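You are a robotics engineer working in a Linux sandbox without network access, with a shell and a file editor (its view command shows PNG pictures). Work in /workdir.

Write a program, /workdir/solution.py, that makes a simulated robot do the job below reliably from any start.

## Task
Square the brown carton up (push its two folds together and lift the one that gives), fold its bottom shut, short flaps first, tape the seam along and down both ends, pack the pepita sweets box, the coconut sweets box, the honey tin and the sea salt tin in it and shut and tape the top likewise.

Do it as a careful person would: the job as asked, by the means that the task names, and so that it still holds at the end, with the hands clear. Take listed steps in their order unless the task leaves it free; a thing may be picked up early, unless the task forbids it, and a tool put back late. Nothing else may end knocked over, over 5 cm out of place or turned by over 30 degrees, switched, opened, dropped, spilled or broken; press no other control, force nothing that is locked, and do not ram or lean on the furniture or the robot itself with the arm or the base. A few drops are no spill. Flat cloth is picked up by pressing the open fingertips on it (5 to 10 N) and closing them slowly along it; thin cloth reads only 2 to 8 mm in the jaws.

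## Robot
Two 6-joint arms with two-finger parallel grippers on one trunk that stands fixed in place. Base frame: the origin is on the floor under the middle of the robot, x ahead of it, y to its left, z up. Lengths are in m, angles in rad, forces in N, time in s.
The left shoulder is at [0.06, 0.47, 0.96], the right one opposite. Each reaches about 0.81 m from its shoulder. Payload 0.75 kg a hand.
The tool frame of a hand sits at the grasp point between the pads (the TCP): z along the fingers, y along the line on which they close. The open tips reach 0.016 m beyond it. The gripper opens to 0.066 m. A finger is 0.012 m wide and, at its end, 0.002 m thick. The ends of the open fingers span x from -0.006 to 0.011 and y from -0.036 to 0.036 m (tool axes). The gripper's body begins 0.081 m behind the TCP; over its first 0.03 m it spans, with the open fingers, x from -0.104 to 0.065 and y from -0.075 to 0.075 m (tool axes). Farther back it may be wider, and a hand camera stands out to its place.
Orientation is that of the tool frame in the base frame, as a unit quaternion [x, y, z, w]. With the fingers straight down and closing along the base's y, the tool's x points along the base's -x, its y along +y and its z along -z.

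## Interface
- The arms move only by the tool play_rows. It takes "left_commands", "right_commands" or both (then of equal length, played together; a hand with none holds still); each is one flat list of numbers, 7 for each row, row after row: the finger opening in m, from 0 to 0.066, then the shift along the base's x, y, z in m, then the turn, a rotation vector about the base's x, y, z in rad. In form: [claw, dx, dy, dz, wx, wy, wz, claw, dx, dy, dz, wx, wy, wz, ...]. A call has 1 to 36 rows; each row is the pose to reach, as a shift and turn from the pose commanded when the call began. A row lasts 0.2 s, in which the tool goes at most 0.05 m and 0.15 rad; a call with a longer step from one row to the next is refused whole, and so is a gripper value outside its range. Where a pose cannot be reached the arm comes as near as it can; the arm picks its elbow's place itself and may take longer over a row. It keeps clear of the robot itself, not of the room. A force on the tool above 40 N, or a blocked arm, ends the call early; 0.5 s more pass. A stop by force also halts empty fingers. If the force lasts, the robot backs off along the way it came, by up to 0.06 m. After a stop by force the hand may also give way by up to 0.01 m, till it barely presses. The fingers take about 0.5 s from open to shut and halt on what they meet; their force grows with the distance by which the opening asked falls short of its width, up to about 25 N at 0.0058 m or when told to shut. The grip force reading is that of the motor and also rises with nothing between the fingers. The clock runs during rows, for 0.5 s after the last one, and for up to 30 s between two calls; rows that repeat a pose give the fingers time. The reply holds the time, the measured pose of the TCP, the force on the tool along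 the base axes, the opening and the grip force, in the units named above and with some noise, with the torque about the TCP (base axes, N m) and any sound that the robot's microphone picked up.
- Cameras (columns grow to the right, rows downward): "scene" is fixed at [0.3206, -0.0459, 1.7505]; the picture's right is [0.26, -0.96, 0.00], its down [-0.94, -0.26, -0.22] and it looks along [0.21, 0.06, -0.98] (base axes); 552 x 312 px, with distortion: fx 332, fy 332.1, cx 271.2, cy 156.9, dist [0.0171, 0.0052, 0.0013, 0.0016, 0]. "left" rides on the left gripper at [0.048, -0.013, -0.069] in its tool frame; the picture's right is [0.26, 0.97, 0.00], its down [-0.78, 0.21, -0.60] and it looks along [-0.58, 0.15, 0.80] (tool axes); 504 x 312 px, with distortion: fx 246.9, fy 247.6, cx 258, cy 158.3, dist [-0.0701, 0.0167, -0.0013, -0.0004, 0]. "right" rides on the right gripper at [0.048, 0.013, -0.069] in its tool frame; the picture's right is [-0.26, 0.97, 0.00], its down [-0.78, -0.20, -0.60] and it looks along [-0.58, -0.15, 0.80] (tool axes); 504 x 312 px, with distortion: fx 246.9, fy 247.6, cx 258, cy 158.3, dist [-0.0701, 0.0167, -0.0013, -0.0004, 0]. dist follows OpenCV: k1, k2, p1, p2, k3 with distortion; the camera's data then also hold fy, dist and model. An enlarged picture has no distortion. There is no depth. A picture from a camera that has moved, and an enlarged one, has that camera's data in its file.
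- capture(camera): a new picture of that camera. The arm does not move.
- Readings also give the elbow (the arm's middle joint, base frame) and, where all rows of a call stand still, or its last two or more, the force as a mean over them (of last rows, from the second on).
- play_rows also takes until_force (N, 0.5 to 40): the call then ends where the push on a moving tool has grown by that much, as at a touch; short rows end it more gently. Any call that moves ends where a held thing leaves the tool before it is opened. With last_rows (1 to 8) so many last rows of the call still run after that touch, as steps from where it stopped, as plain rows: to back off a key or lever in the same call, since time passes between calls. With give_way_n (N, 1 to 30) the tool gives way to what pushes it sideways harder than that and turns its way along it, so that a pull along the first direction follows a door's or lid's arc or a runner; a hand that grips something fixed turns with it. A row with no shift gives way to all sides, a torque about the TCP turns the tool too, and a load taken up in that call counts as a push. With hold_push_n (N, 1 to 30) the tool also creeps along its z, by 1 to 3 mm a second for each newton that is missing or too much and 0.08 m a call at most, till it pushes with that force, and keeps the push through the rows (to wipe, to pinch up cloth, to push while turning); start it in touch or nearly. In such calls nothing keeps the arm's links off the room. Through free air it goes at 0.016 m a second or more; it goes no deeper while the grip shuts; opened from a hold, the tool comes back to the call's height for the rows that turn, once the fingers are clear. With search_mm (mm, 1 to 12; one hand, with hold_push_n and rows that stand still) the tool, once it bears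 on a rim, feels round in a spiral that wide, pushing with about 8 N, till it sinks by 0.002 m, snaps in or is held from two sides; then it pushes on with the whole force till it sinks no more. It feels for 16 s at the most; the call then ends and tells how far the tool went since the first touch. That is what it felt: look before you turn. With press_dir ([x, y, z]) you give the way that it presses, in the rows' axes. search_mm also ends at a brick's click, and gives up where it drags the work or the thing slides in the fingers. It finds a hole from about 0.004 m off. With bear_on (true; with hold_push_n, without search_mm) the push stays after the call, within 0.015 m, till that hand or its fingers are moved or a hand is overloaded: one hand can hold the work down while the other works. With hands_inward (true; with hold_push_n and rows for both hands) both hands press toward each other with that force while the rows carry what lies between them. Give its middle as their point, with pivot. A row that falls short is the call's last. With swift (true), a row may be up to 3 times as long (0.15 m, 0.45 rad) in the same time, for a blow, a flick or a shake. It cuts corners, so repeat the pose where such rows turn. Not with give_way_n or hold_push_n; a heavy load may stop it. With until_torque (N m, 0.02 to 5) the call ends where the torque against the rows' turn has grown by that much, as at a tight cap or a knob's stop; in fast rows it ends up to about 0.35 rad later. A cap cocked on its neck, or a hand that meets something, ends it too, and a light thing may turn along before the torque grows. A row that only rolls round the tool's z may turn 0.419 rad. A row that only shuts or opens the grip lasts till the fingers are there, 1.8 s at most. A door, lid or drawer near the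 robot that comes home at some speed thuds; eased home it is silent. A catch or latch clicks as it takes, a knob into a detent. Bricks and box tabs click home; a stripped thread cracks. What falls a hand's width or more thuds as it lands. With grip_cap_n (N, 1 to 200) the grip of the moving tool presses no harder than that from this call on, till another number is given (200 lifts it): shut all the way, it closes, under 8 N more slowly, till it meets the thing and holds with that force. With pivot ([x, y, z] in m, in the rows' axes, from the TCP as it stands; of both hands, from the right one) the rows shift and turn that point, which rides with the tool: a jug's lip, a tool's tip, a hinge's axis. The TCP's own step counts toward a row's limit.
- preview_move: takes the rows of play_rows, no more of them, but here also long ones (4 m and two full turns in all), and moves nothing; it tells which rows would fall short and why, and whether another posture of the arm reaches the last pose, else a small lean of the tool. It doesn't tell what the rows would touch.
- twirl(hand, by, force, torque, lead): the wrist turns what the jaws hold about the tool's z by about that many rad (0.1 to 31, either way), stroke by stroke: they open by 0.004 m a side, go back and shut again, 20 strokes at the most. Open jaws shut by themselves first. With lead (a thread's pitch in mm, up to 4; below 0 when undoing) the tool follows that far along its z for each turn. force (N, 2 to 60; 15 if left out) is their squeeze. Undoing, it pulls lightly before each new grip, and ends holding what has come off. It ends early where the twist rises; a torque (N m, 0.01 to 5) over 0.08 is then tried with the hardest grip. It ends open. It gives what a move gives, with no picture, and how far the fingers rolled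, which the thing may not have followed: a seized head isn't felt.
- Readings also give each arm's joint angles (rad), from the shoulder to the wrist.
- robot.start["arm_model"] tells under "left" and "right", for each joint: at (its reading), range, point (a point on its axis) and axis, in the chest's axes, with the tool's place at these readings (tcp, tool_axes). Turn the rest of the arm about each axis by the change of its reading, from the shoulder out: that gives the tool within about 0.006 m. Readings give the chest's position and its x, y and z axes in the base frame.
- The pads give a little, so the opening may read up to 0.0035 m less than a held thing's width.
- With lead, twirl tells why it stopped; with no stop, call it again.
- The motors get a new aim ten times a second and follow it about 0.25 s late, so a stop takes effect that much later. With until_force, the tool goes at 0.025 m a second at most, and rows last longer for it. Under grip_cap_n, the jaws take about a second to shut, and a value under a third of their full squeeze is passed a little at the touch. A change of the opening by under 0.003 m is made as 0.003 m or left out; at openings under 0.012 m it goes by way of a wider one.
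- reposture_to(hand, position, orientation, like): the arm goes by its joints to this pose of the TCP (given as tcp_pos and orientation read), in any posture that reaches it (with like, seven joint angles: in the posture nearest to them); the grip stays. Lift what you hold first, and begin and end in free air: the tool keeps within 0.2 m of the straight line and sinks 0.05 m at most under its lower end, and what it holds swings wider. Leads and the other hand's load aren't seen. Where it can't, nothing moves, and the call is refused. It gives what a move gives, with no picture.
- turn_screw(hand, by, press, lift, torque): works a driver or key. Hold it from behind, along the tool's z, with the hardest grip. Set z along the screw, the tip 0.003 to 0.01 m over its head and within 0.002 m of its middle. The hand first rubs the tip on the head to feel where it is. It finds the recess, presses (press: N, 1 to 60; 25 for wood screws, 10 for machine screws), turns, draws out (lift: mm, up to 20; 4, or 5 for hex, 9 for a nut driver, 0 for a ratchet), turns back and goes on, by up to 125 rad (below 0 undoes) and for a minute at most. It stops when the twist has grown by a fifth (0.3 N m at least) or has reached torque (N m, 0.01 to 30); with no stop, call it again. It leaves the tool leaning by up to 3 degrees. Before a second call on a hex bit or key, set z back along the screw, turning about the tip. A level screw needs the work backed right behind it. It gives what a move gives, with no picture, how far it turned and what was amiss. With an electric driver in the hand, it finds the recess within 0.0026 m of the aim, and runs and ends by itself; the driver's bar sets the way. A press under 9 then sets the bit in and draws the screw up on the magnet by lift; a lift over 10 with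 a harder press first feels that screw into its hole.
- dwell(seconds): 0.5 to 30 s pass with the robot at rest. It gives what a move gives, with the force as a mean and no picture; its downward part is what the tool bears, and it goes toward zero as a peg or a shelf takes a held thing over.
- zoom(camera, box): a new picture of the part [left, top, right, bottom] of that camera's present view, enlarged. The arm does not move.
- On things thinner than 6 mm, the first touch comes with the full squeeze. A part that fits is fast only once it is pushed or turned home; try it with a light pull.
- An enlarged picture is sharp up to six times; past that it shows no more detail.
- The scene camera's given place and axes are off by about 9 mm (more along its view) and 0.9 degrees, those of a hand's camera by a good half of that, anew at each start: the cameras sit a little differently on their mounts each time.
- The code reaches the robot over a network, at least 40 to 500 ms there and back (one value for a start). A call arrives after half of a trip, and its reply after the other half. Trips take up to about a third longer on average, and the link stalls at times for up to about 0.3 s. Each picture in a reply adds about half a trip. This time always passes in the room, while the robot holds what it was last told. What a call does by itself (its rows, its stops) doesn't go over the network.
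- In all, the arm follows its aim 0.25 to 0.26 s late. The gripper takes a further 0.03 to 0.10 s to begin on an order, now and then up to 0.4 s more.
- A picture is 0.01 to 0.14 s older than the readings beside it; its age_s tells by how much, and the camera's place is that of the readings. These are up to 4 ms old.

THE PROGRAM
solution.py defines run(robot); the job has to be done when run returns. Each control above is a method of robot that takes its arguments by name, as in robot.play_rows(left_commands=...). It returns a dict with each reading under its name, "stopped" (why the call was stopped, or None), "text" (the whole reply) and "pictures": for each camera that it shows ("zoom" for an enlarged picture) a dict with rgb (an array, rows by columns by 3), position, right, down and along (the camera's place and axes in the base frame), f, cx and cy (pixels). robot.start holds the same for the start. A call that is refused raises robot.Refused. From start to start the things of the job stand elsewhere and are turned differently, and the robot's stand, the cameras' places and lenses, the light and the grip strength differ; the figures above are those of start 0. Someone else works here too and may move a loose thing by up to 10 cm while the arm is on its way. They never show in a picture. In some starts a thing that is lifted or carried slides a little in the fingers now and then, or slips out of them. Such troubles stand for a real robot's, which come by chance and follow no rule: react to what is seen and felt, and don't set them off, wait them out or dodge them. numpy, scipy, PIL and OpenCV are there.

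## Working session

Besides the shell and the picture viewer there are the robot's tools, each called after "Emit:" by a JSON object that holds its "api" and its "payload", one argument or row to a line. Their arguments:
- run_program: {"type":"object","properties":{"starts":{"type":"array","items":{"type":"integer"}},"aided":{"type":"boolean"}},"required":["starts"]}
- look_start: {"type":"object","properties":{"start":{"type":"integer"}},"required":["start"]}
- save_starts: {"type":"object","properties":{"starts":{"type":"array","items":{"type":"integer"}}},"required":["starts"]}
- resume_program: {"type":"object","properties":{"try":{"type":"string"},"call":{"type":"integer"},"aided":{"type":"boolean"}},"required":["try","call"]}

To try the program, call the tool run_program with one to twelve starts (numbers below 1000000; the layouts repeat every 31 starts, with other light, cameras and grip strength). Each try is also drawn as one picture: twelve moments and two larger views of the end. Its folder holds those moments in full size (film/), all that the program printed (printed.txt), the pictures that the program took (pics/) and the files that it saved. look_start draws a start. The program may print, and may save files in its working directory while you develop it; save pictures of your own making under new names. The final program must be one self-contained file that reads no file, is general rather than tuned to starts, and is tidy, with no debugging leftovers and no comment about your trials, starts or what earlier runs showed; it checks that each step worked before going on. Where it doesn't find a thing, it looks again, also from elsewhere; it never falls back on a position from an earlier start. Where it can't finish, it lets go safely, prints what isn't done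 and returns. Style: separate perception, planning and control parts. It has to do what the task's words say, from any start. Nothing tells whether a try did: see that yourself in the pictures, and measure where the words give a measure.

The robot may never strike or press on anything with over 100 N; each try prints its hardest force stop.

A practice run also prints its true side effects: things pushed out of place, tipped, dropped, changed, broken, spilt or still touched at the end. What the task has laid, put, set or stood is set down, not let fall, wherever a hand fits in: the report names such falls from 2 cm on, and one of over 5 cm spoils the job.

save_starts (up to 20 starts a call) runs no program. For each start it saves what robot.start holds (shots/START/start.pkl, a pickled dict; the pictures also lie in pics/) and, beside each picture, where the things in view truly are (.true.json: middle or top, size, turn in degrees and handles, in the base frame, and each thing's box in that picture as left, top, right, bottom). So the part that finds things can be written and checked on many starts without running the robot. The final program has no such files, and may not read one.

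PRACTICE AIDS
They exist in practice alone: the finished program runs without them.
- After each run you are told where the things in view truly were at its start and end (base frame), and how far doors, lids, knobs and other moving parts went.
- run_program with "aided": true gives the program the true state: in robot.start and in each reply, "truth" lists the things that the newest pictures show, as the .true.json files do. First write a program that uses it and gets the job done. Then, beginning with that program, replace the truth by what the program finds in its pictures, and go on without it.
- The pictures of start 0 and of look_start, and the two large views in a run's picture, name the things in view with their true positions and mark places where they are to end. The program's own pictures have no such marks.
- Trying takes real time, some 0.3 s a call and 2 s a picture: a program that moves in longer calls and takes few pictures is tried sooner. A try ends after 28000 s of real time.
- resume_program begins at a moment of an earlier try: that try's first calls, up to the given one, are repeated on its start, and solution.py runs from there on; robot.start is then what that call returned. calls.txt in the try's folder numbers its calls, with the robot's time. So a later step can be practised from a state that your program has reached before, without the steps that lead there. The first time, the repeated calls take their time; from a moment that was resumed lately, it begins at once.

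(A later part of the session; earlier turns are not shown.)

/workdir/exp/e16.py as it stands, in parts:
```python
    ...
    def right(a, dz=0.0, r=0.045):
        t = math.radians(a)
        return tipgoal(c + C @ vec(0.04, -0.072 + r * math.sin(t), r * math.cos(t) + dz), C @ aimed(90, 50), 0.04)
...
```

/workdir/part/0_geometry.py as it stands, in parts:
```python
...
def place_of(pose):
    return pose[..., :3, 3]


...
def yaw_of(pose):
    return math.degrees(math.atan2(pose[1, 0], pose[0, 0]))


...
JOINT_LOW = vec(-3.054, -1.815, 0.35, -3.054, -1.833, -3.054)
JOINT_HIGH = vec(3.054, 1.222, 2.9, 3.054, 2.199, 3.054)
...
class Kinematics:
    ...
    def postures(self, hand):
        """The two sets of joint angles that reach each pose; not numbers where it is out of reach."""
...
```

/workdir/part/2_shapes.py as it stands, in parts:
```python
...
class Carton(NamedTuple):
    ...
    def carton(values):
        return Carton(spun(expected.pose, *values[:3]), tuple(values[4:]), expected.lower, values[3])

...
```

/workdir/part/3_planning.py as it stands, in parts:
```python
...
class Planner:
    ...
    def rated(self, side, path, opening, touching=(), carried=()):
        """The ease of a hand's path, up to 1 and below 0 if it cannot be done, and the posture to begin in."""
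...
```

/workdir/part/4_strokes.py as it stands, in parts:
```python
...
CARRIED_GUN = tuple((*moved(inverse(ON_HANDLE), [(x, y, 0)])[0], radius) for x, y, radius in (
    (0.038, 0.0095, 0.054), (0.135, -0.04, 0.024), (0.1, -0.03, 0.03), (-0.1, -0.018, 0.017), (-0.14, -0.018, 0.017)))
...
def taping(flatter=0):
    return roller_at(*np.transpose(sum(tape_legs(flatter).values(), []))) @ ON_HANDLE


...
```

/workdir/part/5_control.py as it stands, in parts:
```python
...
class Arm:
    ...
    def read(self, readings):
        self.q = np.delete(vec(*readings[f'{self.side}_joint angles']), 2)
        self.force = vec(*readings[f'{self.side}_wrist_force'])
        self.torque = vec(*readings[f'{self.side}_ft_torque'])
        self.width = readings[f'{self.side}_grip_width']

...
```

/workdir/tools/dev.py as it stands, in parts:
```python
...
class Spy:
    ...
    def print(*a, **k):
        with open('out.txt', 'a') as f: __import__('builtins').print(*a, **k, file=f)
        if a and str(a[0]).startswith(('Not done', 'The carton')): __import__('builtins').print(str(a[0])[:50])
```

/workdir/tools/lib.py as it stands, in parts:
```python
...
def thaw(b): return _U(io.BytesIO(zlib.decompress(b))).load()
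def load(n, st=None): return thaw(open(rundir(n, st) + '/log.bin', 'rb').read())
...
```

```bash
cd /workdir; cut -c1-220 runs/088_start9/out.txt | head -60
```

```text
fallen 180 [ 0.592 -0.521  0.759] 69 ['0.14', '0.26', '0.42', '0.23']
fallen 180 [ 0.591 -0.524  0.759] 69 ['0.20', '0.23', '0.40', '0.21']

 466 before true [0.587, -0.525, 0.757] 69.0 [0.307, 0.125, 0.058] F [-0.  0.  1.] w 0.0657

 478 after true [0.667, -0.614, 0.792] -17.0 [0.307, 0.125, 0.058] F [ 2. -2. -2.] w 0.0518
fallen 270 [ 0.646 -0.6    0.759] -15 ['0.29', '0.26', '0.13', '0.47']
fallen 270 [ 0.645 -0.6    0.759] -15 ['0.26', '0.23', '0.19', '0.46']

 486 before true [0.639, -0.606, 0.779] -16.0 [0.307, 0.125, 0.058] F [ 3. -0.  1.] w 0.0657

 499 after true [0.658, -0.708, 0.759] -47.0 [0.307, 0.125, 0.058] F [ 3. -3. -1.] w 0.0518
fallen 0 [ 0.666 -0.702  0.759] -47 ['0.58', '0.21', '0.17', '0.19']
fallen 0 [ 0.666 -0.702  0.759] -47 ['0.60', '0.21', '0.24', '0.22']

 507 before true [0.658, -0.708, 0.759] -47.0 [0.307, 0.125, 0.058] F [-1.  1. -2.] w 0.0657

 520 after true [0.561, -0.67, 0.759] -1.0 [0.307, 0.125, 0.058] F [ 1. -1. -1.] w 0.0518
fallen 0 [ 0.568 -0.665  0.759] -0 ['0.63', '0.20', '0.13', '0.25']
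fallen 0 [ 0.568 -0.665  0.759] -0 ['0.59', '0.19', '0.22', '0.23']

 528 end true [0.561, -0.67, 0.759] -1.0 [0.307, 0.125, 0.058] F [ 2. -1.  1.] w 0.0657
f54 f58 
 555 home true [0.599, -0.565, 0.759] 11.0 [0.307, 0.125, 0.058] F [ 3. -0. -0.] w 0.066
calls 559 t 860.2
```

```bash
cd /workdir; rm -rf backup/part_088; cp -r part backup/part_088; tools/mk
```

```text
(no output)
```

Emit:
{"api": "run_program", "payload": {
  "starts": [10,16,19,39],
  "aided": true
}}

```text
start 10: the simulator could not run this start; take another

start 16: the program ran to its end; ended at 1443 s after 957 calls; force stops 0; side effects: none; picture: runs/089_start16/film.png
truly, at the start (base frame, m): pepita sweets box middle [0.473, 0.146, 0.753], turned 94.0 degrees; brown carton inside top [0.423, -0.162, 0.803], turned -96.0 degrees; coconut sweets box middle [0.554, 0.263, 0.758], turned 102.0 degrees; honey tin middle [0.568, 0.159, 0.759], turned 98.0 degrees; sea salt tin middle [0.459, 0.25, 0.759], turned 98.0 degrees; brown carton left bottom flap middle [0.389, -0.128, 0.738], turned to 0.0 degrees (shut 90.0, open 0.0); brown carton front bottom flap middle [0.382, -0.158, 0.732], turned to 0.0 degrees (shut 90.0, open 0.0); brown carton left wall middle [0.471, -0.137, 0.738], turned to 2.0 degrees (shut 90.0, open 0.0); brown carton back bottom flap middle [0.367, -0.297, 0.741], turned to 0.0 degrees (shut 90.0, open 0.0); brown carton back wall middle [0.453, -0.306, 0.741], turned to 178.0 degrees (shut 90.0, open 0.0); brown carton left top flap middle [0.553, -0.146, 0.738], turned to 0.0 degrees (shut 90.0, open 0.0); brown carton front top flap middle [0.554, -0.176, 0.732], turned to 0.0 degrees (shut 90.0, open 0.0); brown carton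 back top flap middle [0.539, -0.315, 0.741], turned to 0.0 degrees (shut 90.0, open 0.0); parts board middle [0.514, 0.202, 0.734], turned 98.0 degrees; red tape gun middle [0.544, -0.504, 0.759], turned -6.0 degrees
truly, at the end (base frame, m): brown carton middle [0.498, -0.026, 0.782], turned -12.0 degrees; red tape gun middle [0.544, -0.511, 0.759], turned -6.0 degrees; brown carton back top flap middle [0.481, -0.133, 0.833], turned to 90.3 degrees (shut 90.0, open 0.0)
truly, parts that move: brown carton left bottom flap turns from 90 (shut) to 0 (open) degrees: 0 at the start, -0.2 to 95.9 on the way, 89.7 at the end; brown carton front bottom flap turns from 90 (shut) to 0 (open) degrees: 0 at the start, 0 to 90.3 on the way, 90 at the end; brown carton left wall turns from 90 (shut) to 0 (open) degrees: 2 at the start, 2 to 135 on the way, 87.3 at the end; brown carton back bottom flap turns from 90 (shut) to 0 (open) degrees: 0 at the start, 0 to 90.4 on the way, 90 at the end; brown carton back wall turns from 90 (shut) to 0 (open) degrees: 178 at the start, 45 to 178 on the way, 92.7 at the end; brown carton left top flap turns from 90 (shut) to 0 (open) degrees: 0 at the start, 0 to 150.1 on the way, 90 at the end; brown carton front top flap turns from 90 (shut) to 0 (open) degrees: 0 at the start, -0.3 to 90.3 on the way, 90.3 at the end; brown carton back top flap turns from 90 (shut) to 0 (open) degrees: 0 at the start, -3.4 to 90.4 on the way, 90.3 at the end
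The carton is packed and taped shut.

start 19: the program ran to its end; ended at 1841 s after 1211 calls; force stops 0; side effects: none; picture: runs/089_start19/film.png
truly, at the start (base frame, m): brown carton middle [0.359, -0.2, 0.732], turned -72.0 degrees; pepita sweets box middle [0.374, 0.109, 0.753], turned 2.0 degrees; brown carton inside top [0.316, -0.213, 0.803], turned -72.0 degrees; coconut sweets box middle [0.488, 0.023, 0.758], turned 10.0 degrees; honey tin middle [0.383, 0.013, 0.759], turned 6.0 degrees; sea salt tin middle [0.478, 0.119, 0.759], turned 6.0 degrees; parts board middle [0.428, 0.066, 0.734], turned 6.0 degrees; brown carton back wall middle [0.402, -0.333, 0.741], turned to 178.0 degrees (shut 90.0, open 0.0); brown carton back top flap middle [0.484, -0.306, 0.741], turned to 0.0 degrees (shut 90.0, open 0.0); brown carton back bottom flap middle [0.32, -0.359, 0.741], turned to 0.0 degrees (shut 90.0, open 0.0); red tape gun middle [0.4, -0.568, 0.759], turned 0.0 degrees; brown carton left top flap middle [0.428, -0.146, 0.738], turned to 0.0 degrees (shut 90.0, open 0.0); brown carton left wall middle [0.35, -0.171, 0.738], turned to 2.0 degrees (shut 90.0, open 0.0); brown carton front top flap middle [0.441, -0.173, 0.732], turned to 0.0 degrees (shut 90.0, open 0.0); brown carton left bottom flap middle [0.271, -0.196, 0.738], turned to 0.0 degrees (shut 90.0, open 0.0); brown carton front bottom flap middle [0.277, -0.226, 0.732], turned to 0.0 degrees (shut 90.0, open 0.0)
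truly, at the end (base frame, m): brown carton middle [0.504, -0.073, 0.782], turned -16.0 degrees; red tape gun middle [0.4, -0.569, 0.759], turned 0.0 degrees; brown carton back top flap middle [0.48, -0.179, 0.833], turned to 90.2 degrees (shut 90.0, open 0.0); brown carton back wall middle [0.47, -0.213, 0.782], turned to 92.7 degrees (shut 90.0, open 0.0); brown carton left top flap middle [0.424, -0.123, 0.829], turned to 90.0 degrees (shut 90.0, open 0.0)
truly, parts that move: brown carton back wall turns from 90 (shut) to 0 (open) degrees: 178 at the start, 45 to 178 on the way, 92.7 at the end; brown carton back top flap turns from 90 (shut) to 0 (open) degrees: 0 at the start, -4.4 to 90.4 on the way, 90.2 at the end; brown carton back bottom flap turns from 90 (shut) to 0 (open) degrees: 0 at the start, -1.2 to 90.4 on the way, 90 at the end; brown carton left top flap turns from 90 (shut) to 0 (open) degrees: 0 at the start, 0 to 149.9 on the way, 90 at the end; brown carton left wall turns from 90 (shut) to 0 (open) degrees: 2 at the start, 2 to 135 on the way, 87.3 at the end; brown carton front top flap turns from 90 (shut) to 0 (open) degrees: 0 at the start, -0.5 to 90.3 on the way, 90.3 at the end; brown carton left bottom flap turns from 90 (shut) to 0 (open) degrees: 0 at the start, 0 to 97.1 on the way, 89.7 at the end; brown carton front bottom flap turns from 90 (shut) to 0 (open) degrees: 0 at the start, 0 to 90.3 on the way, 90 at the end
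The carton is packed and taped shut.

start 39: the program ran to its end; ended at 2078 s after 1441 calls; force stops 0; side effects: none; picture: runs/089_start39/film.png
truly, at the start (base frame, m): brown carton middle [0.44, -0.21, 0.732], turned -90.0 degrees; pepita sweets box middle [0.508, 0.177, 0.753], turned -107.0 degrees; brown carton inside top [0.395, -0.21, 0.803], turned -90.0 degrees; coconut sweets box middle [0.391, 0.096, 0.758], turned -99.0 degrees; honey tin middle [0.414, 0.198, 0.759], turned -103.0 degrees; sea salt tin middle [0.485, 0.075, 0.759], turned -103.0 degrees; parts board middle [0.45, 0.139, 0.734], turned -103.0 degrees; brown carton left bottom flap middle [0.358, -0.18, 0.738], turned to 0.0 degrees (shut 90.0, open 0.0); brown carton front bottom flap middle [0.354, -0.21, 0.732], turned to 0.0 degrees (shut 90.0, open 0.0); brown carton left wall middle [0.44, -0.18, 0.738], turned to 2.0 degrees (shut 90.0, open 0.0); brown carton back bottom flap middle [0.354, -0.35, 0.741], turned to 0.0 degrees (shut 90.0, open 0.0); brown carton left top flap middle [0.522, -0.18, 0.738], turned to 0.0 degrees (shut 90.0, open 0.0); brown carton back wall middle [0.44, -0.35, 0.741], turned to 178.0 degrees (shut 90.0, open 0.0); brown carton front top flap middle [0.526, -0.21, 0.732], turned to 0.0 degrees (shut 90.0, open 0.0); brown carton back top flap middle [0.526, -0.35, 0.741], turned to 0.0 degrees (shut 90.0, open 0.0); carton leaflet middle [0.77, -0.18, 0.863], turned -90.0 degrees
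truly, at the end (base frame, m): brown carton middle [0.514, -0.028, 0.782], turned -14.0 degrees
truly, parts that move: brown carton left bottom flap turns from 90 (shut) to 0 (open) degrees: 0 at the start, -0.2 to 96.7 on the way, 89.7 at the end; brown carton front bottom flap turns from 90 (shut) to 0 (open) degrees: 0 at the start, 0 to 90.5 on the way, 90 at the end; brown carton left wall turns from 90 (shut) to 0 (open) degrees: 2 at the start, 2 to 135 on the way, 87.2 at the end; brown carton back bottom flap turns from 90 (shut) to 0 (open) degrees: 0 at the start, 0 to 90.4 on the way, 90 at the end; brown carton left top flap turns from 90 (shut) to 0 (open) degrees: 0 at the start, 0 to 149.3 on the way, 90.1 at the end; brown carton back wall turns from 90 (shut) to 0 (open) degrees: 178 at the start, 45 to 178 on the way, 92.8 at the end; brown carton front top flap turns from 90 (shut) to 0 (open) degrees: 0 at the start, -1.1 to 90.3 on the way, 88.8 at the end; brown carton back top flap turns from 90 (shut) to 0 (open) degrees: 0 at the start, -3.1 to 90.4 on the way, 90.3 at the end
Not done: shut and tape its top; put the tape gun
```

```bash
cd /workdir; for s in 16 19 39; do echo "== $s"; grep -E "SETBACK|flat|bare|slide|Error|Trace|\|$" runs/089_start$s/out.txt | sed -E 's/attempt:[0-9]+>//; s/\[sw[^]]*\]\]//g' | cut -c1-420; done
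```

```text
== 16
222 SETBACK stopped in row 2 (right hand): the held thing left the tool; the commanded pose is now the measured one seal:2479>fold_short_flaps:2292>nip_near_flap:2275>grip
m43 f60 slide 1 flat 24.0   5.6/3 5.5/4r 6.7/5r |  9.1/1r 8.8/2r 8.4/3rr | 9.7/4 8.1/4r 8.3/5r 8.4/5r |  5.5/-2rr 5.9/-3 5.5/-4r | 5.3/-5 4.9/-6S slide 0 384 SETBACK the tape gun is not to be seen in the hand seal:2482>tape_seam:2341>use_gun:2379>put_gun_down:2387>slide:2384>gun_slide>gun_give
slide 0 m35 bare 0 403 t623 shut and tap carton [ 0.438 -0.089  0.85 ] yaw 0.5 sk 3 fl [89 73 94 84] | true [ 0.443 -0.009  0.851] -179.0 LW=87
767 SETBACK stopped in row 2 (right hand): the held thing left the tool; the commanded pose is now the measured one seal:2479>fold_short_flaps:2292>nip_near_flap:2275>grip
m40 f58 slide 0 flat 30.0   5.3/1rSr 5.9/3r 5.8/3r |  8.5/1r 8.1/3rr 9.0/5r | 9.5/6 8.5/6r 8.6/6r 9.1/6r |  5.2/0r 5.6/-1 5.6/-1r | 5.2/-2Sr 4.8/-4S slide 1 916 SETBACK the tape gun is not to be seen in the hand seal:2482>tape_seam:2341>use_gun:2379>put_gun_down:2387>slide:2384>gun_slide>gun_give
slide 0 m38 bare 0 935 t1405 shut and tap carton [ 0.482 -0.105  0.784] yaw -13.0 sk -3 fl [89 77 90 90] | true [ 0.498 -0.026  0.782] -12.0 LW=87
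== 19
248 SETBACK stopped in row 3 (right hand): the held thing left the tool; the commanded pose is now the measured one seal:2479>fold_short_flaps:2292>nip_near_flap:2275>grip
269 SETBACK stopped in row 2 (right hand): the held thing left the tool; the commanded pose is now the measured one seal:2479>fold_short_flaps:2292>nip_near_flap:2275>grip
m37 f56 slide 9 flat 24.0   4.8/12 5.1/13r 5.3/14r |  8.1/8r 9.2/9r 8.6/9r | 8.6/10 8.4/10r 8.1/10r 8.1/11r |  5.7/-7 5.4/-8   5.9/-7r 5.7/-8r 5.5/-9r | 5.4/-11 4.7/-12S slide 15 446 SETBACK the tape gun is not to be seen in the hand seal:2482>tape_seam:2341>use_gun:2379>put_gun_down:2387>slide:2384>gun_slide>gun_give
slide 0 m35 bare 0 465 t715 shut and tap carton [ 0.456 -0.152  0.85 ] yaw -8.4 sk 3 fl [89 78 92 85] | true [ 0.468 -0.083  0.851] 172.0 LW=87 RBF=95 STA=77
828 SETBACK stopped in row 3 (right hand): the held thing left the tool; the commanded pose is now the measured one seal:2479>fold_short_flaps:2292>nip_near_flap:2275>grip
m38 f56 slide 10 flat 24.0    4.9/12r 5.2/14Sr 5.7/15r |   8.2/8r 8.5/9 8.0/9  8.4/10r 8.7/12 | 8.0/12 8.7/13  7.8/13r 8.9/13 8.6/13  8.4/13r 9.1/14 1005 SETBACK the right hand cannot reach seal:2482>tape_seam:2341>use_gun:2372>lay_tape:2403>roll>press>move>postures_along
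slide 17 1013 SETBACK the tape gun is not to be seen in the hand seal:2482>tape_seam:2341>use_gun:2379>put_gun_down:2387>slide:2384>gun_slide>gun_give
slide 0 1018 SETBACK the strip of tape is not whole seal:2482>tape_seam:2352
m36 f61 slide 9 flat 24.0   5.2/9r 5.1/11r 5.8/12r |  8.4/5r 8.8/7r 9.2/7r | 8.7/8 9.4/12r 8.8/12r 8.7/12r |  5.8/-7r 6.2/-8 5.4/-9   5.7/-6 5.8/-10rr | 5.5/-10 4.9/-14S slide 5 1169 SETBACK the tape gun is not to be seen in the hand seal:2482>tape_seam:2341>use_gun:2379>put_gun_down:2387>slide:2384>gun_slide>gun_give
slide 0 m36 bare 0 1188 t1792 shut and tap carton [ 0.489 -0.141  0.783] yaw -16.3 sk -3 fl [88 99 88 81] | true [ 0.504 -0.073  0.782] -16.0 LW=87 STA=77
== 39
220 SETBACK stopped in row 2 (right hand): the held thing left the tool; the commanded pose is now the measured one seal:2479>fold_short_flaps:2292>nip_near_flap:2275>grip
m39 f56 slide 0 flat 24.0   5.2/11 5.5/14rr 5.7/14r |  8.5/4r 8.5/5r 8.4/6r | 8.6/7 8.4/7r 8.9/7r 8.4/7r |  5.2/-4r 5.3/-5 5.4/-8r | 4.8/-9 4.8/-13S slide 15 388 SETBACK the tape gun is not to be seen in the hand seal:2482>tape_seam:2341>use_gun:2379>put_gun_down:2387>slide:2384>gun_slide>gun_give
slide 0 m36 bare 0 407 t568 shut and tap carton [ 0.437 -0.093  0.847] yaw -3.1 sk 3 fl [87 78 89 87] | true [ 0.442 -0.02   0.851] 177.0 LW=87 RBF=92
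m38 f58 slide 6 flat 24.0   4.9/10r 5.3/11SrSr 5.7/13r |  8.4/4r 8.5/5r 8.6/5r | 8.5/6 9.0/7r 8.1/7r 8.2/7r | 913 SETBACK the right hand cannot reach seal:2482>tape_seam:2341>use_gun:2372>lay_tape:2405>line_up>fly>move>postures_along
slide 9 921 SETBACK the tape gun is not to be seen in the hand seal:2482>tape_seam:2341>use_gun:2379>put_gun_down:2387>slide:2384>gun_slide>gun_give
slide 0 926 SETBACK the strip of tape is not whole seal:2482>tape_seam:2352
m31 f57 slide 7 flat 24.0    5.0/11r 5.6/15SrSrr 5.2/15  FS 5.4/13rr 5.6/14r |    9.0/6r 8.9/6r 9.1/7r | 8.5/8 8.2/8r 8.2/8r 8.4/8r | 1049 SETBACK the right hand cannot reach seal:2482>tape_seam:2341>use_gun:2372>lay_tape:2405>line_up>fly>move>postures_along
slide 23 1057 SETBACK the tape gun is not to be seen in the hand seal:2482>tape_seam:2341>use_gun:2379>put_gun_down:2387>slide:2384>gun_slide>gun_give
slide 0 1062 SETBACK the strip of tape is not whole seal:2482>tape_seam:2352
m34 f60 slide 4 flat 24.0    5.0/11rSr 5.2/14Srr 5.6/14r |   6.9/7r 8.0/9r 8.1/9r | 9.2/10 8.0/10r 8.6/10r 8.4/10r | 1172 SETBACK the right hand cannot reach seal:2482>tape_seam:2341>use_gun:2372>lay_tape:2405>line_up>fly>move>postures_along
slide 8 1180 SETBACK the tape gun is not to be seen in the hand seal:2482>tape_seam:2341>use_gun:2379>put_gun_down:2387>slide:2384>gun_slide>gun_give
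slide 0 1185 SETBACK the strip of tape is not whole seal:2482>tape_seam:2352
m32 f56 slide 4 flat 24.0    5.0/11r 5.2/12SrSrr 5.3/13r |   8.2/4r 8.8/5r 8.9/6r | 8.2/7 9.0/9r 9.0/9r 8.4/9r | 1294 SETBACK the right hand cannot reach seal:2482>tape_seam:2341>use_gun:2372>lay_tape:2405>line_up>fly>move>postures_along
slide 9 1302 SETBACK the tape gun is not to be seen in the hand seal:2482>tape_seam:2341>use_gun:2379>put_gun_down:2387>slide:2384>gun_slide>gun_give
slide 0 1307 SETBACK the strip of tape is not whole seal:2482>tape_seam:2352
m33 f56 slide 0 flat 24.0    5.1/12rSrSrSrSr 5.6/16Srr 5.2/16r |   8.5/13rr 8.6/13r 8.7/13r | 8.2/13 8.4/13r 8.3/13r 8.8/13r | 1420 SETBACK the right hand cannot reach seal:2482>tape_seam:2341>use_gun:2372>lay_tape:2405>line_up>fly>move>postures_along
slide 5 1428 SETBACK the tape gun is not to be seen in the hand seal:2482>tape_seam:2341>use_gun:2379>put_gun_down:2387>slide:2384>gun_slide>gun_give
slide 0 1433 SETBACK the strip of tape is not whole seal:2482>tape_seam:2352
```

```bash
cd /workdir; cat > /tmp/a.py <<'E'
exec(open('/workdir/tools/lib.py').read())
print(JOINT_LOW, JOINT_HIGH)
for st, n in ((39, 913), (39, 1049), (19, 1005)):
    log, marks = load(89, st)
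    for e in log:
        if n - 5 <= e['n'] <= n and 'right_joint angles' in e: print(e['n'], e['where'][-45:], np.delete(e['right_joint angles'], 2), place_of(e['arms']['right'][1]))
    job = thaw(marks[max(m for m in marks if m <= n)])[0]
    print(place_of(job.carton.pose), yaw_of(job.carton.pose))
    for fl in (10, 7, 4, 0):
        path = job.carton.pose @ taping(fl)
        e, q = job.planner.rated('right', path, 0.03, ('carton', 'tape gun'), CARRIED_GUN)
        qq = job.right.kinematics.postures(path); qq = qq[np.abs(qq[:, 0] - q).sum(1).argmin()]
        print(fl, e, qq.min(0), qq.max(0))
    print(qq[-14:])
E
python3 /tmp/a.py; sed -n 186,235p part/4_strokes.py; grep -n "def rated" -A32 part/3_planning.py; grep -n "def postures" -A32 part/0_geometry.py; grep -n "sw" runs/089_start39/out.txt | sed -n 2,3p | cut -c1-400;  grep -n "sw" runs/089_start19/out.txt | sed -n 2p | cut -c1-600
```

```text
[-3.054 -1.815  0.35  -3.054 -1.833 -3.054] [3.054 1.222 2.9   3.054 2.199 3.054]
908 41>use_gun:2372>lay_tape:2403>roll>press>move [ 0.707  0.246  2.171  2.454  0.944 -0.297] [ 0.3747 -0.0504  1.002 ]
909 41>use_gun:2372>lay_tape:2403>roll>press>move [ 0.782  0.215  2.236  2.546  0.944 -0.365] [ 0.3447 -0.0434  0.9993]
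910 41>use_gun:2372>lay_tape:2403>roll>press>move [ 0.878  0.175  2.295  2.665  0.925 -0.44 ] [ 0.3123 -0.0353  0.9996]
911 2341>use_gun:2372>lay_tape:2404>roll_out>move [ 0.946  0.161  2.318  2.758  0.915 -0.496] [ 0.2938 -0.0283  0.9997]
912 1>use_gun:2372>lay_tape:2405>line_up>fly>move [ 0.983  0.143  2.321  2.794  0.885 -0.63 ] [ 0.2833 -0.0235  1.0024]
913 1>use_gun:2372>lay_tape:2405>line_up>fly>move [ 1.124  0.195  2.379  2.998  0.981 -0.944] [ 0.2432 -0.0144  0.9798]
[ 0.5001 -0.0999  0.7808] -13.960917267606824
10 0.2891873775422208 [ 0.2908  0.0469  1.1288  1.8383  0.7941 -1.0522] [1.1328 0.8929 2.3405 2.9517 1.2665 0.9106]
7 0.38010975373231404 [ 0.2908  0.0469  1.1288  1.8383  0.7941 -0.9865] [1.1134 0.8929 2.34   2.929  1.2616 0.9106]
4 0.4786569519116216 [ 0.2908  0.0469  1.1288  1.8383  0.7941 -0.919 ] [1.0929 0.8929 2.3378 2.9043 1.2616 0.9106]
0 0.6214737116743844 [ 0.2908  0.0469  1.1288  1.8383  0.7941 -0.8311] [1.0637 0.8929 2.3322 2.8686 1.2616 0.9106]
[[ 0.8588  0.2477  2.2535  2.5964  1.0228 -0.4863]
 [ 0.8923  0.2393  2.2682  2.6363  1.0181 -0.5103]
 [ 0.9492  0.2336  2.2843  2.7043  1.0118 -0.5684]
 [ 1.0606  0.2701  2.3311  2.8505  1.067  -0.7923]
 [ 1.0637  0.369   2.3322  2.8686  1.1623 -0.8263]
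 [ 1.0406  0.372   2.3252  2.843   1.1613 -0.8147]
 [ 1.0114  0.3762  2.3153  2.8105  1.16   -0.7997]
 [ 1.0114  0.4006  2.3137  2.8137  1.1814 -0.808 ]
 [ 1.0112  0.4747  2.3052  2.822   1.2435 -0.8311]
 [ 1.0038  0.4995  2.2987  2.8163  1.2616 -0.8175]
 [ 0.8882  0.4167  2.2586  2.6746  1.1666 -0.4592]
 [ 0.8078  0.3915  2.2099  2.5709  1.1224 -0.1893]
 [ 0.9015  0.3691  2.2678  2.6809  1.1297 -0.3062]
 [ 0.9292  0.0469  2.2145  2.5775  0.7941 -0.1473]]
1044 41>use_gun:2372>lay_tape:2403>roll>press>move [ 0.698  0.22   2.098  2.468  0.709 -0.26 ] [ 0.4121 -0.0558  1.0005]
1045 41>use_gun:2372>lay_tape:2403>roll>press>move [ 0.696  0.227  2.096  2.464  0.719 -0.246] [ 0.4123 -0.0552  0.9992]
1046 41>use_gun:2372>lay_tape:2403>roll>press>move [ 0.764  0.178  2.175  2.588  0.717 -0.332] [ 0.3831 -0.052   0.9997]
1047 41>use_gun:2372>lay_tape:2403>roll>press>move [ 0.866  0.138  2.234  2.744  0.702 -0.443] [ 0.3485 -0.0411  1.0003]
1048 41>use_gun:2372>lay_tape:2403>roll>press>move [ 0.965  0.101  2.281  2.906  0.684 -0.553] [ 0.3177 -0.0338  1.0009]
1049 2341>use_gun:2372>lay_tape:2404>roll_out>move [ 1.038  0.094  2.293  3.025  0.681 -0.637] [ 0.2982 -0.025   1.0009]
[ 0.5006 -0.1     0.7808] -13.801364718184765
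10 0.3178321478118288 [ 0.2904  0.0465  1.1206  1.8345  0.797  -1.0501] [1.1287 0.897  2.3425 2.9445 1.268  0.9159]
7 0.40900725535951843 [ 0.2904  0.0465  1.1206  1.8345  0.797  -0.9842] [1.1094 0.897  2.3419 2.9217 1.263  0.9159]
4 0.5077975815230743 [ 0.2904  0.0465  1.1206  1.8345  0.797  -0.9165] [1.0888 0.897  2.3395 2.8971 1.263  0.9159]
0 0.6509058602066712 [ 0.2904  0.0465  1.1206  1.8345  0.797  -0.829 ] [1.0596 0.897  2.3337 2.8613 1.263  0.9159]
[[ 0.855   0.2478  2.2534  2.5891  1.0248 -0.4823]
 [ 0.8885  0.2392  2.2684  2.6288  1.0201 -0.5063]
 [ 0.9453  0.2332  2.2849  2.6967  1.0138 -0.5643]
 [ 1.0565  0.2693  2.3326  2.8429  1.0687 -0.7887]
 [ 1.0596  0.3683  2.3337  2.8613  1.1639 -0.8235]
 [ 1.0366  0.3714  2.3265  2.8357  1.1629 -0.8119]
 [ 1.0074  0.3757  2.3164  2.8032  1.1616 -0.7969]
 [ 1.0073  0.4001  2.3148  2.8065  1.183  -0.8054]
 [ 1.0072  0.4743  2.3064  2.8149  1.245  -0.829 ]
 [ 0.9998  0.4991  2.2998  2.8092  1.263  -0.8155]
 [ 0.8844  0.4166  2.2588  2.6676  1.1681 -0.4564]
 [ 0.8043  0.3918  2.2095  2.5641  1.124  -0.1862]
 [ 0.8977  0.369   2.2681  2.6737  1.1313 -0.3032]
 [ 0.9254  0.0465  2.2149  2.569   0.797  -0.1413]]
1000 41>use_gun:2372>lay_tape:2403>roll>press>move [ 0.901  0.066  2.325  2.855  0.609 -0.648] [ 0.3609 -0.0817  0.9923]
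1001 41>use_gun:2372>lay_tape:2403>roll>press>move [ 0.883  0.058  2.325  2.827  0.613 -0.592] [ 0.3649 -0.0853  0.9967]
1002 41>use_gun:2372>lay_tape:2403>roll>press>move [ 0.873  0.052  2.325  2.805  0.616 -0.543] [ 0.3663 -0.087   0.9999]
1003 41>use_gun:2372>lay_tape:2403>roll>press>move [ 0.958  0.016  2.368  2.958  0.614 -0.648] [ 0.3413 -0.082   1.001 ]
1004 41>use_gun:2372>lay_tape:2403>roll>press>move [ 0.958  0.014  2.37   2.953  0.614 -0.637] [ 0.3404 -0.0821  1.0011]
1005 41>use_gun:2372>lay_tape:2403>roll>press>move [ 0.953  0.012  2.374  2.941  0.623 -0.618] [ 0.3405 -0.0832  1.0022]
[ 0.4881 -0.1418  0.7831] -16.64335596251624
10 0.34020895649347677 [ 0.2614 -0.0441  1.3505  1.7635  0.7839 -1.0622] [1.1965 0.7887 2.4514 2.9172 1.324  0.8151]
7 0.5242569068262554 [ 0.2614 -0.0441  1.3505  1.7635  0.7839 -0.9993] [1.1744 0.7887 2.4509 2.8929 1.319  0.8151]
4 0.6295835282150303 [ 0.2614 -0.0441  1.3505  1.7635  0.7839 -0.9344] [1.1508 0.7887 2.4504 2.8666 1.319  0.8151]
0 0.7824109911064624 [ 0.2614 -0.0441  1.3505  1.7635  0.7839 -0.8486] [1.1174 0.7887 2.447  2.8284 1.319  0.8151]
[[ 0.8831  0.1761  2.3799  2.5349  1.0438 -0.5126]
 [ 0.9212  0.1682  2.3927  2.5789  1.0386 -0.5366]
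 [ 0.9857  0.1639  2.4057  2.6541  1.0322 -0.595 ]
 [ 1.113   0.2101  2.4456  2.8127  1.0951 -0.8161]
 [ 1.1174  0.3208  2.447   2.8284  1.2041 -0.8447]
 [ 1.0911  0.3232  2.4417  2.8001  1.2033 -0.8341]
 [ 1.0578  0.3267  2.4338  2.7641  1.2022 -0.8204]
 [ 1.0579  0.3539  2.4323  2.7669  1.2269 -0.8278]
 [ 1.0583  0.4366  2.4235  2.7735  1.2981 -0.8486]
 [ 1.0501  0.4638  2.4173  2.7665  1.319  -0.8348]
 [ 0.9172  0.3658  2.3852  2.6136  1.2112 -0.4853]
 [ 0.8253  0.3329  2.3413  2.5018  1.1606 -0.219 ]
 [ 0.9321  0.3132  2.3936  2.6223  1.1684 -0.332 ]
 [ 0.9612 -0.0441  2.3313  2.5279  0.7839 -0.1775]]
def roller_at(x, z, pitch):
    """The tape gun's pose in the carton's frame, its roller at x along the seam and z over the shut face."""
    y = np.interp(x, (-0.11, -0.09), (0.004, 0))      # on the near wall the roller is forced to the right
    return shift(x, y, z + HALF_HIGH + 0.003) @ about_y(pitch) @ about_x(90) @ inverse(ROLLER)


def tape_legs(flatter=0):
    """The legs of the tape gun's stroke, with the roller's places as for roller_at.

    A gun that is held flatter bears harder on the near wall, but asks more of the arm's reach.
    """
    upper, middle, lower = 34 - flatter * vec(1, 0.7, 0.3)
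    return {'beside': [(0.06, 0.035, 72)],
            'to the far wall': [(0.13, 0.03, 56), (0.131, -0.02, 68), (0.126, -0.054, 80), (0.121, -0.054, 80)],
            'up': [(0.113, -0.054, 81), (0.113, -0.034, 76), (0.113, -0.013, 68)],
            'to the top': [(0.122, -0.009, 67), (0.12, 0.009, 64), (0.109, 0.023, 58), (0.08, 0.026, 44),
                           (0.08, 0.02, 44)],
            'over': [(x, 0.012, 44) for x in (0.08, 0.048, 0.015)],
            'along': [(x, 0.012, 42) for x in (0.015, -0.02, -0.052, -0.084)],
            'to the edge': [(-0.095, 0.012, 42)],
            'to the near wall': [(-0.11, 0.013, 41), (-0.128, 0.01, lower), (-0.129, -0.019, upper),
                                 (-0.122, -0.019, upper)],
            'down': [(-0.113, -0.019, upper), (-0.113, -0.026, middle), (-0.113, -0.047, lower)],
            'cut': [(-0.113, -0.056, 35), (-0.114, -0.056, 50), (-0.118, -0.056, 61)],
            'off': [(-0.142, -0.054, 58), (-0.142, 0.06, 55)]}


def taping(flatter=0):
    return roller_at(*np.transpose(sum(tape_legs(flatter).values(), []))) @ ON_HANDLE


def carrying_gun(spot, carton_pose):
    """The hand's way from over the spot where the tape gun is hoisted to the stroke's start, and back from its end."""
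    over = raised(hoisting(spot)[-1], 0.05)
    beside = carton_pose @ shift(y=-0.15)
    return (joined(over, beside @ roller_at(0.03, 0.035, 75)) @ ON_HANDLE,
            joined(beside @ roller_at(-0.04, 0.05, 62), over) @ ON_HANDLE)


BALANCE = -0.011           # the height of the half shut carton's centre of mass


def pivoting(yaw, pitch):
    """The left hand's closed tips, which come to the left wall for the carton to turn on."""
    return hovering(shift(0, HALF_WIDE + vec(0.025, 0.002), BALANCE) @ aimed(yaw, pitch))


def driving(pitch):
    """The right hand's open tips, which come to the right wall to turn the carton."""
    return hovering(shift(0, -HALF_WIDE - vec(0.025, 0.002), BALANCE) @ aimed(90, pitch, 180))
66:    def rated(self, side, path, opening, touching=(), carried=()):
67-        """The ease of a hand's path, up to 1 and below 0 if it cannot be done, and the posture to begin in."""
68-        path = np.reshape(path, (-1, 4, 4))
69-        arm, options = self.arms[side], [(-9.0, -9.0, None)]
70-        for q in arm.kinematics.postures(filled_in([np.concatenate([path[:1], path])], 0.02, 6)[0]):
71-            if np.isfinite(q).all():
72-                slack = min((q - JOINT_LOW).min() - 0.03, (JOINT_HIGH - q).min() - 0.03,
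73-                            2 * (np.abs(q[:, 4]).min() - STRAIGHT_WRIST), 1 - np.abs(np.diff(q, axis=0)).max())
74-                ease = min(slack / 0.25, 1)
75-                if ease > -1:
76-                    ease = min(ease, self.clearance(side, q, opening, touching, carried=carried).min() / 0.02)
77-                options.append((ease - 0.02 * np.abs(q[0] - arm.q).max(), ease, q[0]))
78-        return max(options, key=lambda option: option[0])[1:]
79-
80-    def route(self, side, goal):
81-        """Postures that lead through free air from the arm's present one to the goal."""
82-        arm = self.arms[side]
83-        ends = np.array([arm.goal_q, goal])
84-        end_gaps = self.gaps(side, ends, arm.opening, other_arm=True)
85-
86-        def free(q, margin):
87-            near_ends = (end_gaps - 0.003 + 0.03 * length(q[:, None] - ends)[..., None]).min(1)
88-            return (self.gaps(side, q, arm.opening, other_arm=True) > np.minimum(margin, near_ends)).all(1)
89-
90-        for count, margin in ((0, 0.028), (150, 0.028), (400, 0.022), (700, 0.012), (700, 0.003)):
91-            nodes = ends[0] + self.random.uniform(-0.2, 1.2, (count, 1)).clip(0, 1) * (ends[1] - ends[0])
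92-            nodes += self.random.normal(size=(count, 6)) * self.random.uniform(0.05, 0.7, (count, 1))
93-            usable = ((nodes > JOINT_LOW + 0.1) & (nodes < JOINT_HIGH - 0.1)).all(1) & (np.abs(nodes[:, 4]) > 0.35)
94-            nodes = np.vstack([ends, nodes[usable & free(nodes, margin + 0.01)]])
95-            costs = length((nodes[:, None] - nodes) * [1, 1, 1, 0.5, 0.5, 0.3]) + 0.05
96-            checked = set()
97-            for _ in range(600):
98-                after = dijkstra(costs, indices=1, return_predecessors=True)[1]
153:    def postures(self, hand):
154-        """The two sets of joint angles that reach each pose; not numbers where it is out of reach."""
155-        wrist = inverse(self.mount) @ hand @ inverse(self.HAND)
156-        x, y, z = np.moveaxis(place_of(wrist), -1, 0)
157-        upper, fore, kink = math.hypot(0.0595, 0.3), 0.3, math.atan2(0.0595, 0.3)
158-        cos = (x * x + y * y + z * z - upper ** 2 - fore ** 2) / (2 * upper * fore)
159-        bend = np.arccos(np.where(np.abs(cos) <= 1, cos, np.nan))
160-        waist = np.arctan2(y, x)
161-        lean = np.arctan2(np.hypot(x, y), z) - np.arctan2(fore * np.sin(bend), upper + fore * cos)
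162-        rest = about_y(-np.degrees(lean + bend)) @ about_z(-np.degrees(waist)) @ wrist
163-        both = [np.stack([waist, lean - kink, bend + kink,
164-                          np.arctan2(k * rest[..., 1, 2], k * rest[..., 0, 2]),
165-                          k * np.arccos(np.clip(rest[..., 2, 2], -1, 1)),
166-                          np.arctan2(k * rest[..., 2, 1], -k * rest[..., 2, 0])], -1) for k in (1, -1)]
167-        return np.array(both) * self.signs - self.zeros
168-
169-    def torques(self, links, link, point, force):
170-        """What a force at a point of one link does to the joints."""
171-        joints = np.stack(links[:6], -3)
172-        axes = np.stack([joints[..., i, :3, k] for i, k in enumerate((2, 1, 1, 2, 1, 2))], -2)
173-        levers = moved(links[link], [point]) - place_of(joints)
174-        moments = np.cross(levers, np.asarray(force)[..., None, :])
175-        return (moments * axes).sum(-1) * self.signs * (np.arange(6) <= link)
176-
177-    def balls(self, q, opening, carried=()):
178-        """Centres and radii of balls that cover the arm, and what it carries, at each posture."""
179-        fingers = [(x, side * (opening / 2 + y), z, r) for side in (-1, 1) for x, y, z, r in (
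180-            (0, 0.002, -0.006, 0.006), (-0.001, 0.005, -0.021, 0.010),
181-            (-0.002, 0.009, -0.043, 0.017), (-0.002, 0.01, -0.071, 0.025))]
182-        rail = [(-0.017, y, -0.101, 0.027) for y in (-0.055, -0.02, 0.02, 0.055)]
183-        body = [(-0.057, 0, -0.136, 0.03), (-0.092, 0, -0.131, 0.032), (0.046, 0.013 * self.mirror, -0.086, 0.02),
184-                (0, 0, -0.14, 0.04), (0, 0, -0.18, 0.04), (0, 0, -0.216, 0.042)]
185-        upper_arm = [(0, 0, z, 0.055) for z in (0.05, 0.13, 0.21, 0.29)]
44:m38 f58 slide 6 flat 24.0 [sw4.5 -1 [2 0 1]] [sw5.0 -1 [4 0 3]] 4.9/10r 5.3/11SrSr 5.7/13r | [sw8.7 -2 [ 5 -1  3]] 8.4/4r 8.5/5r 8.6/5r | 8.5/6 9.0/7r 8.1/7r 8.2/7r | 913 SETBACK the right hand cannot reach attempt:2055>seal:2482>tape_seam:2341>use_gun:2372>lay_tape:2405>line_up>fly>move>postures_along
51:m31 f57 slide 7 flat 24.0 [sw6.1 -1 [2 0 1]] [sw5.5 -1 [ 3 -1  1]] [sw6.8 -1 [ 4 -1  2]] 5.0/11r 5.6/15SrSrr 5.2/15 [sw14.9 -1 [ 3 -1  1]] FS[sw13.7 -1 [ 6 -1  2]] 5.4/13rr 5.6/14r | [sw19.7 -2 [ 7 -1  3]] [sw15.3 -1 [10 -2  4]] [sw19.0 -2 [ 8 -2  3]] 9.0/6r 8.9/6r 9.1/7r | 8.5/8 8.2/8r 8.2/8r 8.4/8r | 1049 SETBACK the right hand cannot reach attempt:2055>seal:2482>tape_seam:2341>use_gun:2372>l
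49:m38 f56 slide 10 flat 24.0 [sw10.2 -2 [3 0 3]] [sw10.4 -2 [ 2 -1  2]] [sw13.8 -2 [ 3 -2  0]] 4.9/12r 5.2/14Sr 5.7/15r | [sw20.1 -4 [6 1 3]] [sw20.4 -3 [6 0 3]] 8.2/8r 8.5/9 8.0/9 [sw21.4 -4 [7 1 2]] 8.4/10r 8.7/12 | 8.0/12 8.7/13 [sw23.2 -4 [9 0 2]] 7.8/13r 8.9/13 8.6/13 [sw25.3 -5 [9 1 3]] 8.4/13r 9.1/14 1005 SETBACK the right hand cannot reach attempt:2055>seal:2482>tape_seam:2341>use_gun:2372>lay_tape:2403>roll>press>move>postures_along
```

```bash
cd /workdir; cat > /tmp/a.py <<'E'
import re, glob
for f in sorted(glob.glob('/workdir/runs/08[0-9]*/out.txt')):
    for l in open(f):
        if 'flat 2' in l or 'flat 3' in l:
            parts = l.split('|')
            sw = [re.findall(r'\[sw(-?[\d.]+)', p) for p in parts]
            tw = [re.findall(r'\d\.\d/(-?\d+)', p) for p in parts]
            print(f.split('/')[3], ' | '.join(','.join(s) for s in sw), '   tw', [t[-1] for t in tw if t])
E
python3 /tmp/a.py; grep -n "ON_HANDLE =" -B3 -A8 part/4_strokes.py; grep -n "^STROKES" -A22 part/4_strokes.py; grep -n "^def easiest" -A22 part/3_planning.py
```

```text
084_start10 4.2,5.0 | 6.8 |  | 5.0,6.8 |     tw ['16', '8', '11', '-9', '-12']
084_start10 4.6,4.6,5.3,7.7 | 10.3 |  | 11.0,10.8 |     tw ['15', '8', '11', '-11', '-16']
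084_start10 4.4,4.4,5.6 | 6.8 | 2.7 | 2.1 |     tw ['16', '9', '8', '-9', '-16']
084_start10 4.9,4.8,5.5 | 7.8 |  | 5.4,5.5 |     tw ['15', '6', '11', '-11', '-16']
084_start10 4.7,4.9,5.5 | 7.5 |  | 7.8,9.4 |     tw ['16', '7', '10', '-10', '-16']
084_start16 1.0,3.0 | 1.7 |  | -1.9    tw ['5', '6', '7', '-13']
084_start16 1.4,2.9 | 2.6 |  | 1.3 |  |     tw ['6', '2', '4', '-3', '-6']
084_start16 -0.5,2.2 | 1.5 |  | 1.7    tw ['3', '5', '6', '-9']
084_start16 0.4,3.4 | 3.5 |  | 3.8    tw ['5', '6', '7', '-16']
084_start16 -1.6,0.5 | 0.4 |  | 0.5,-6.7,-8.2,-6.0 |  |     tw ['6', '4', '5', '0', '-1']
084_start17 0.2,1.2 |     tw ['5']
084_start9 3.0,3.5 | 6.2 |  | 4.9 |     tw ['16', '9', '12', '-12', '-15']
085_start10 7.2,8.1,9.0 | 13.3 | 12.2 | 9.8 |     tw ['16', '10', '10', '-5', '-12']
086_start16 1.1,3.1 | 2.4 |  | -0.6,-5.7,-4.0,-6.9 |     tw ['5', '3', '4', '-6', '-7']
089_start10 4.5,5.3 | 7.1 |  | 3.7,3.7 |     tw ['16', '9', '11', '-8', '-12']
089_start10 4.4,5.3 | 8.5 |  |     tw ['16', '13', '14']
089_start10 7.8,8.6    tw []
089_start16 2.0,3.5 | 2.8 |  | -1.0 |     tw ['5', '3', '5', '-4', '-6']
089_start16 -1.2,0.7 | 0.7 |  | 1.1 |     tw ['3', '5', '6', '-1', '-4']
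089_start19 3.2,5.7 | 7.7 |  | 7.6,2.2,2.0 |     tw ['14', '9', '11', '-9', '-12']
089_start19 10.2,10.4,13.8 | 20.1,20.4,21.4 | 23.2,25.3    tw ['15', '12', '14']
089_start19 1.3,2.0 | 6.1 |  | 7.6,0.7,0.9 |     tw ['12', '7', '12', '-10', '-14']
089_start39 4.4,4.6 | 9.5 |  | 7.9 |     tw ['14', '6', '7', '-8', '-13']
089_start39 4.5,5.0 | 8.7 |  |     tw ['13', '5', '7']
089_start39 6.1,5.5,6.8,14.9,13.7 | 19.7,15.3,19.0 |  |     tw ['14', '7', '8']
089_start39 5.6,5.0,6.5 | 11.7,10.0 |  |     tw ['14', '9', '10']
089_start39 5.7,5.1,6.3 | 11.5,10.2 |  |     tw ['13', '6', '9']
089_start39 5.6,4.3,4.9 | 9.3,8.0 |  |     tw ['16', '13', '13']
157-
158-
159-# The hand on the tape gun's handle, in the gun's frame. The deeper the grip, the more twist it bears.
160:ON_HANDLE = IN_FINGERS @ shift(z=-0.027) @ aimed(0, 90)
161-GUN_MASS, GUN_BALANCE = 0.5, moved(inverse(ON_HANDLE), [(0.02, -0.005, 0)])[0]
162-CARRIED_GUN = tuple((*moved(inverse(ON_HANDLE), [(x, y, 0)])[0], radius) for x, y, radius in (
163-    (0.038, 0.0095, 0.054), (0.135, -0.04, 0.024), (0.1, -0.03, 0.03), (-0.1, -0.018, 0.017), (-0.14, -0.018, 0.017)))
164-
165-
166-def hoisting(gun):
167-    """The lying tape gun's poses as it is rolled upright on its roller's end, so that it cannot droop."""
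168-    roll = np.r_[0:85:7, 90]
274:STROKES = {
275-    **SEALING,
276-    'bear the carton': Stroke('left', 0, [pivoting(yaw, pitch) for pitch in (14, 22, 30) for yaw in (-90, -75, -60)]),
277-    'turn the carton': Stroke('right', OPEN, [driving(pitch) for pitch in (12, 20, 28)]),
278-}
279-
280-
281-class Slot(NamedTuple):
282-    """How the right hand holds one of the goods, in that thing's frame, and where in the carton it lets go."""
283-
284-    hold: np.ndarray
285-    end: np.ndarray
286-    shove: float = 0.0     # so far it comes along the floor at the last, which closes up what is there
287-
288-    @property
289-    def path(self):
290-        lowest = shift(-self.shove, 0, -ON_BOTTOM) @ self.end
291-        inward = np.outer((-0.45, -0.4, -0.08, 0), place_of(lowest))
292-        return joined(shift(*inward.T[:2], (0.17, 0.13, 0.08, 0)) @ lowest, shift(self.shove) @ lowest)
293-
294-
295-# The hand is wider than the carton. So it holds the goods by their tops, and leans over the middle to clear the flaps.
296-# The low box goes to the near end, where the flap is bent far in.
155:def easiest(options, ease, what):
156-    """The first of the options that is easy, or else the easiest that can be done."""
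157-    best, best_ease = None, 0.0
158-    for option in options:
159-        own = ease(option)
160-        if own > EASY:
161-            return option
162-        if own > best_ease * 1.1:
163-            best, best_ease = option, own
164-    if not best_ease:
165-        raise Setback(f'no room or reach to {what}')
166-    return best
167-
168-
```

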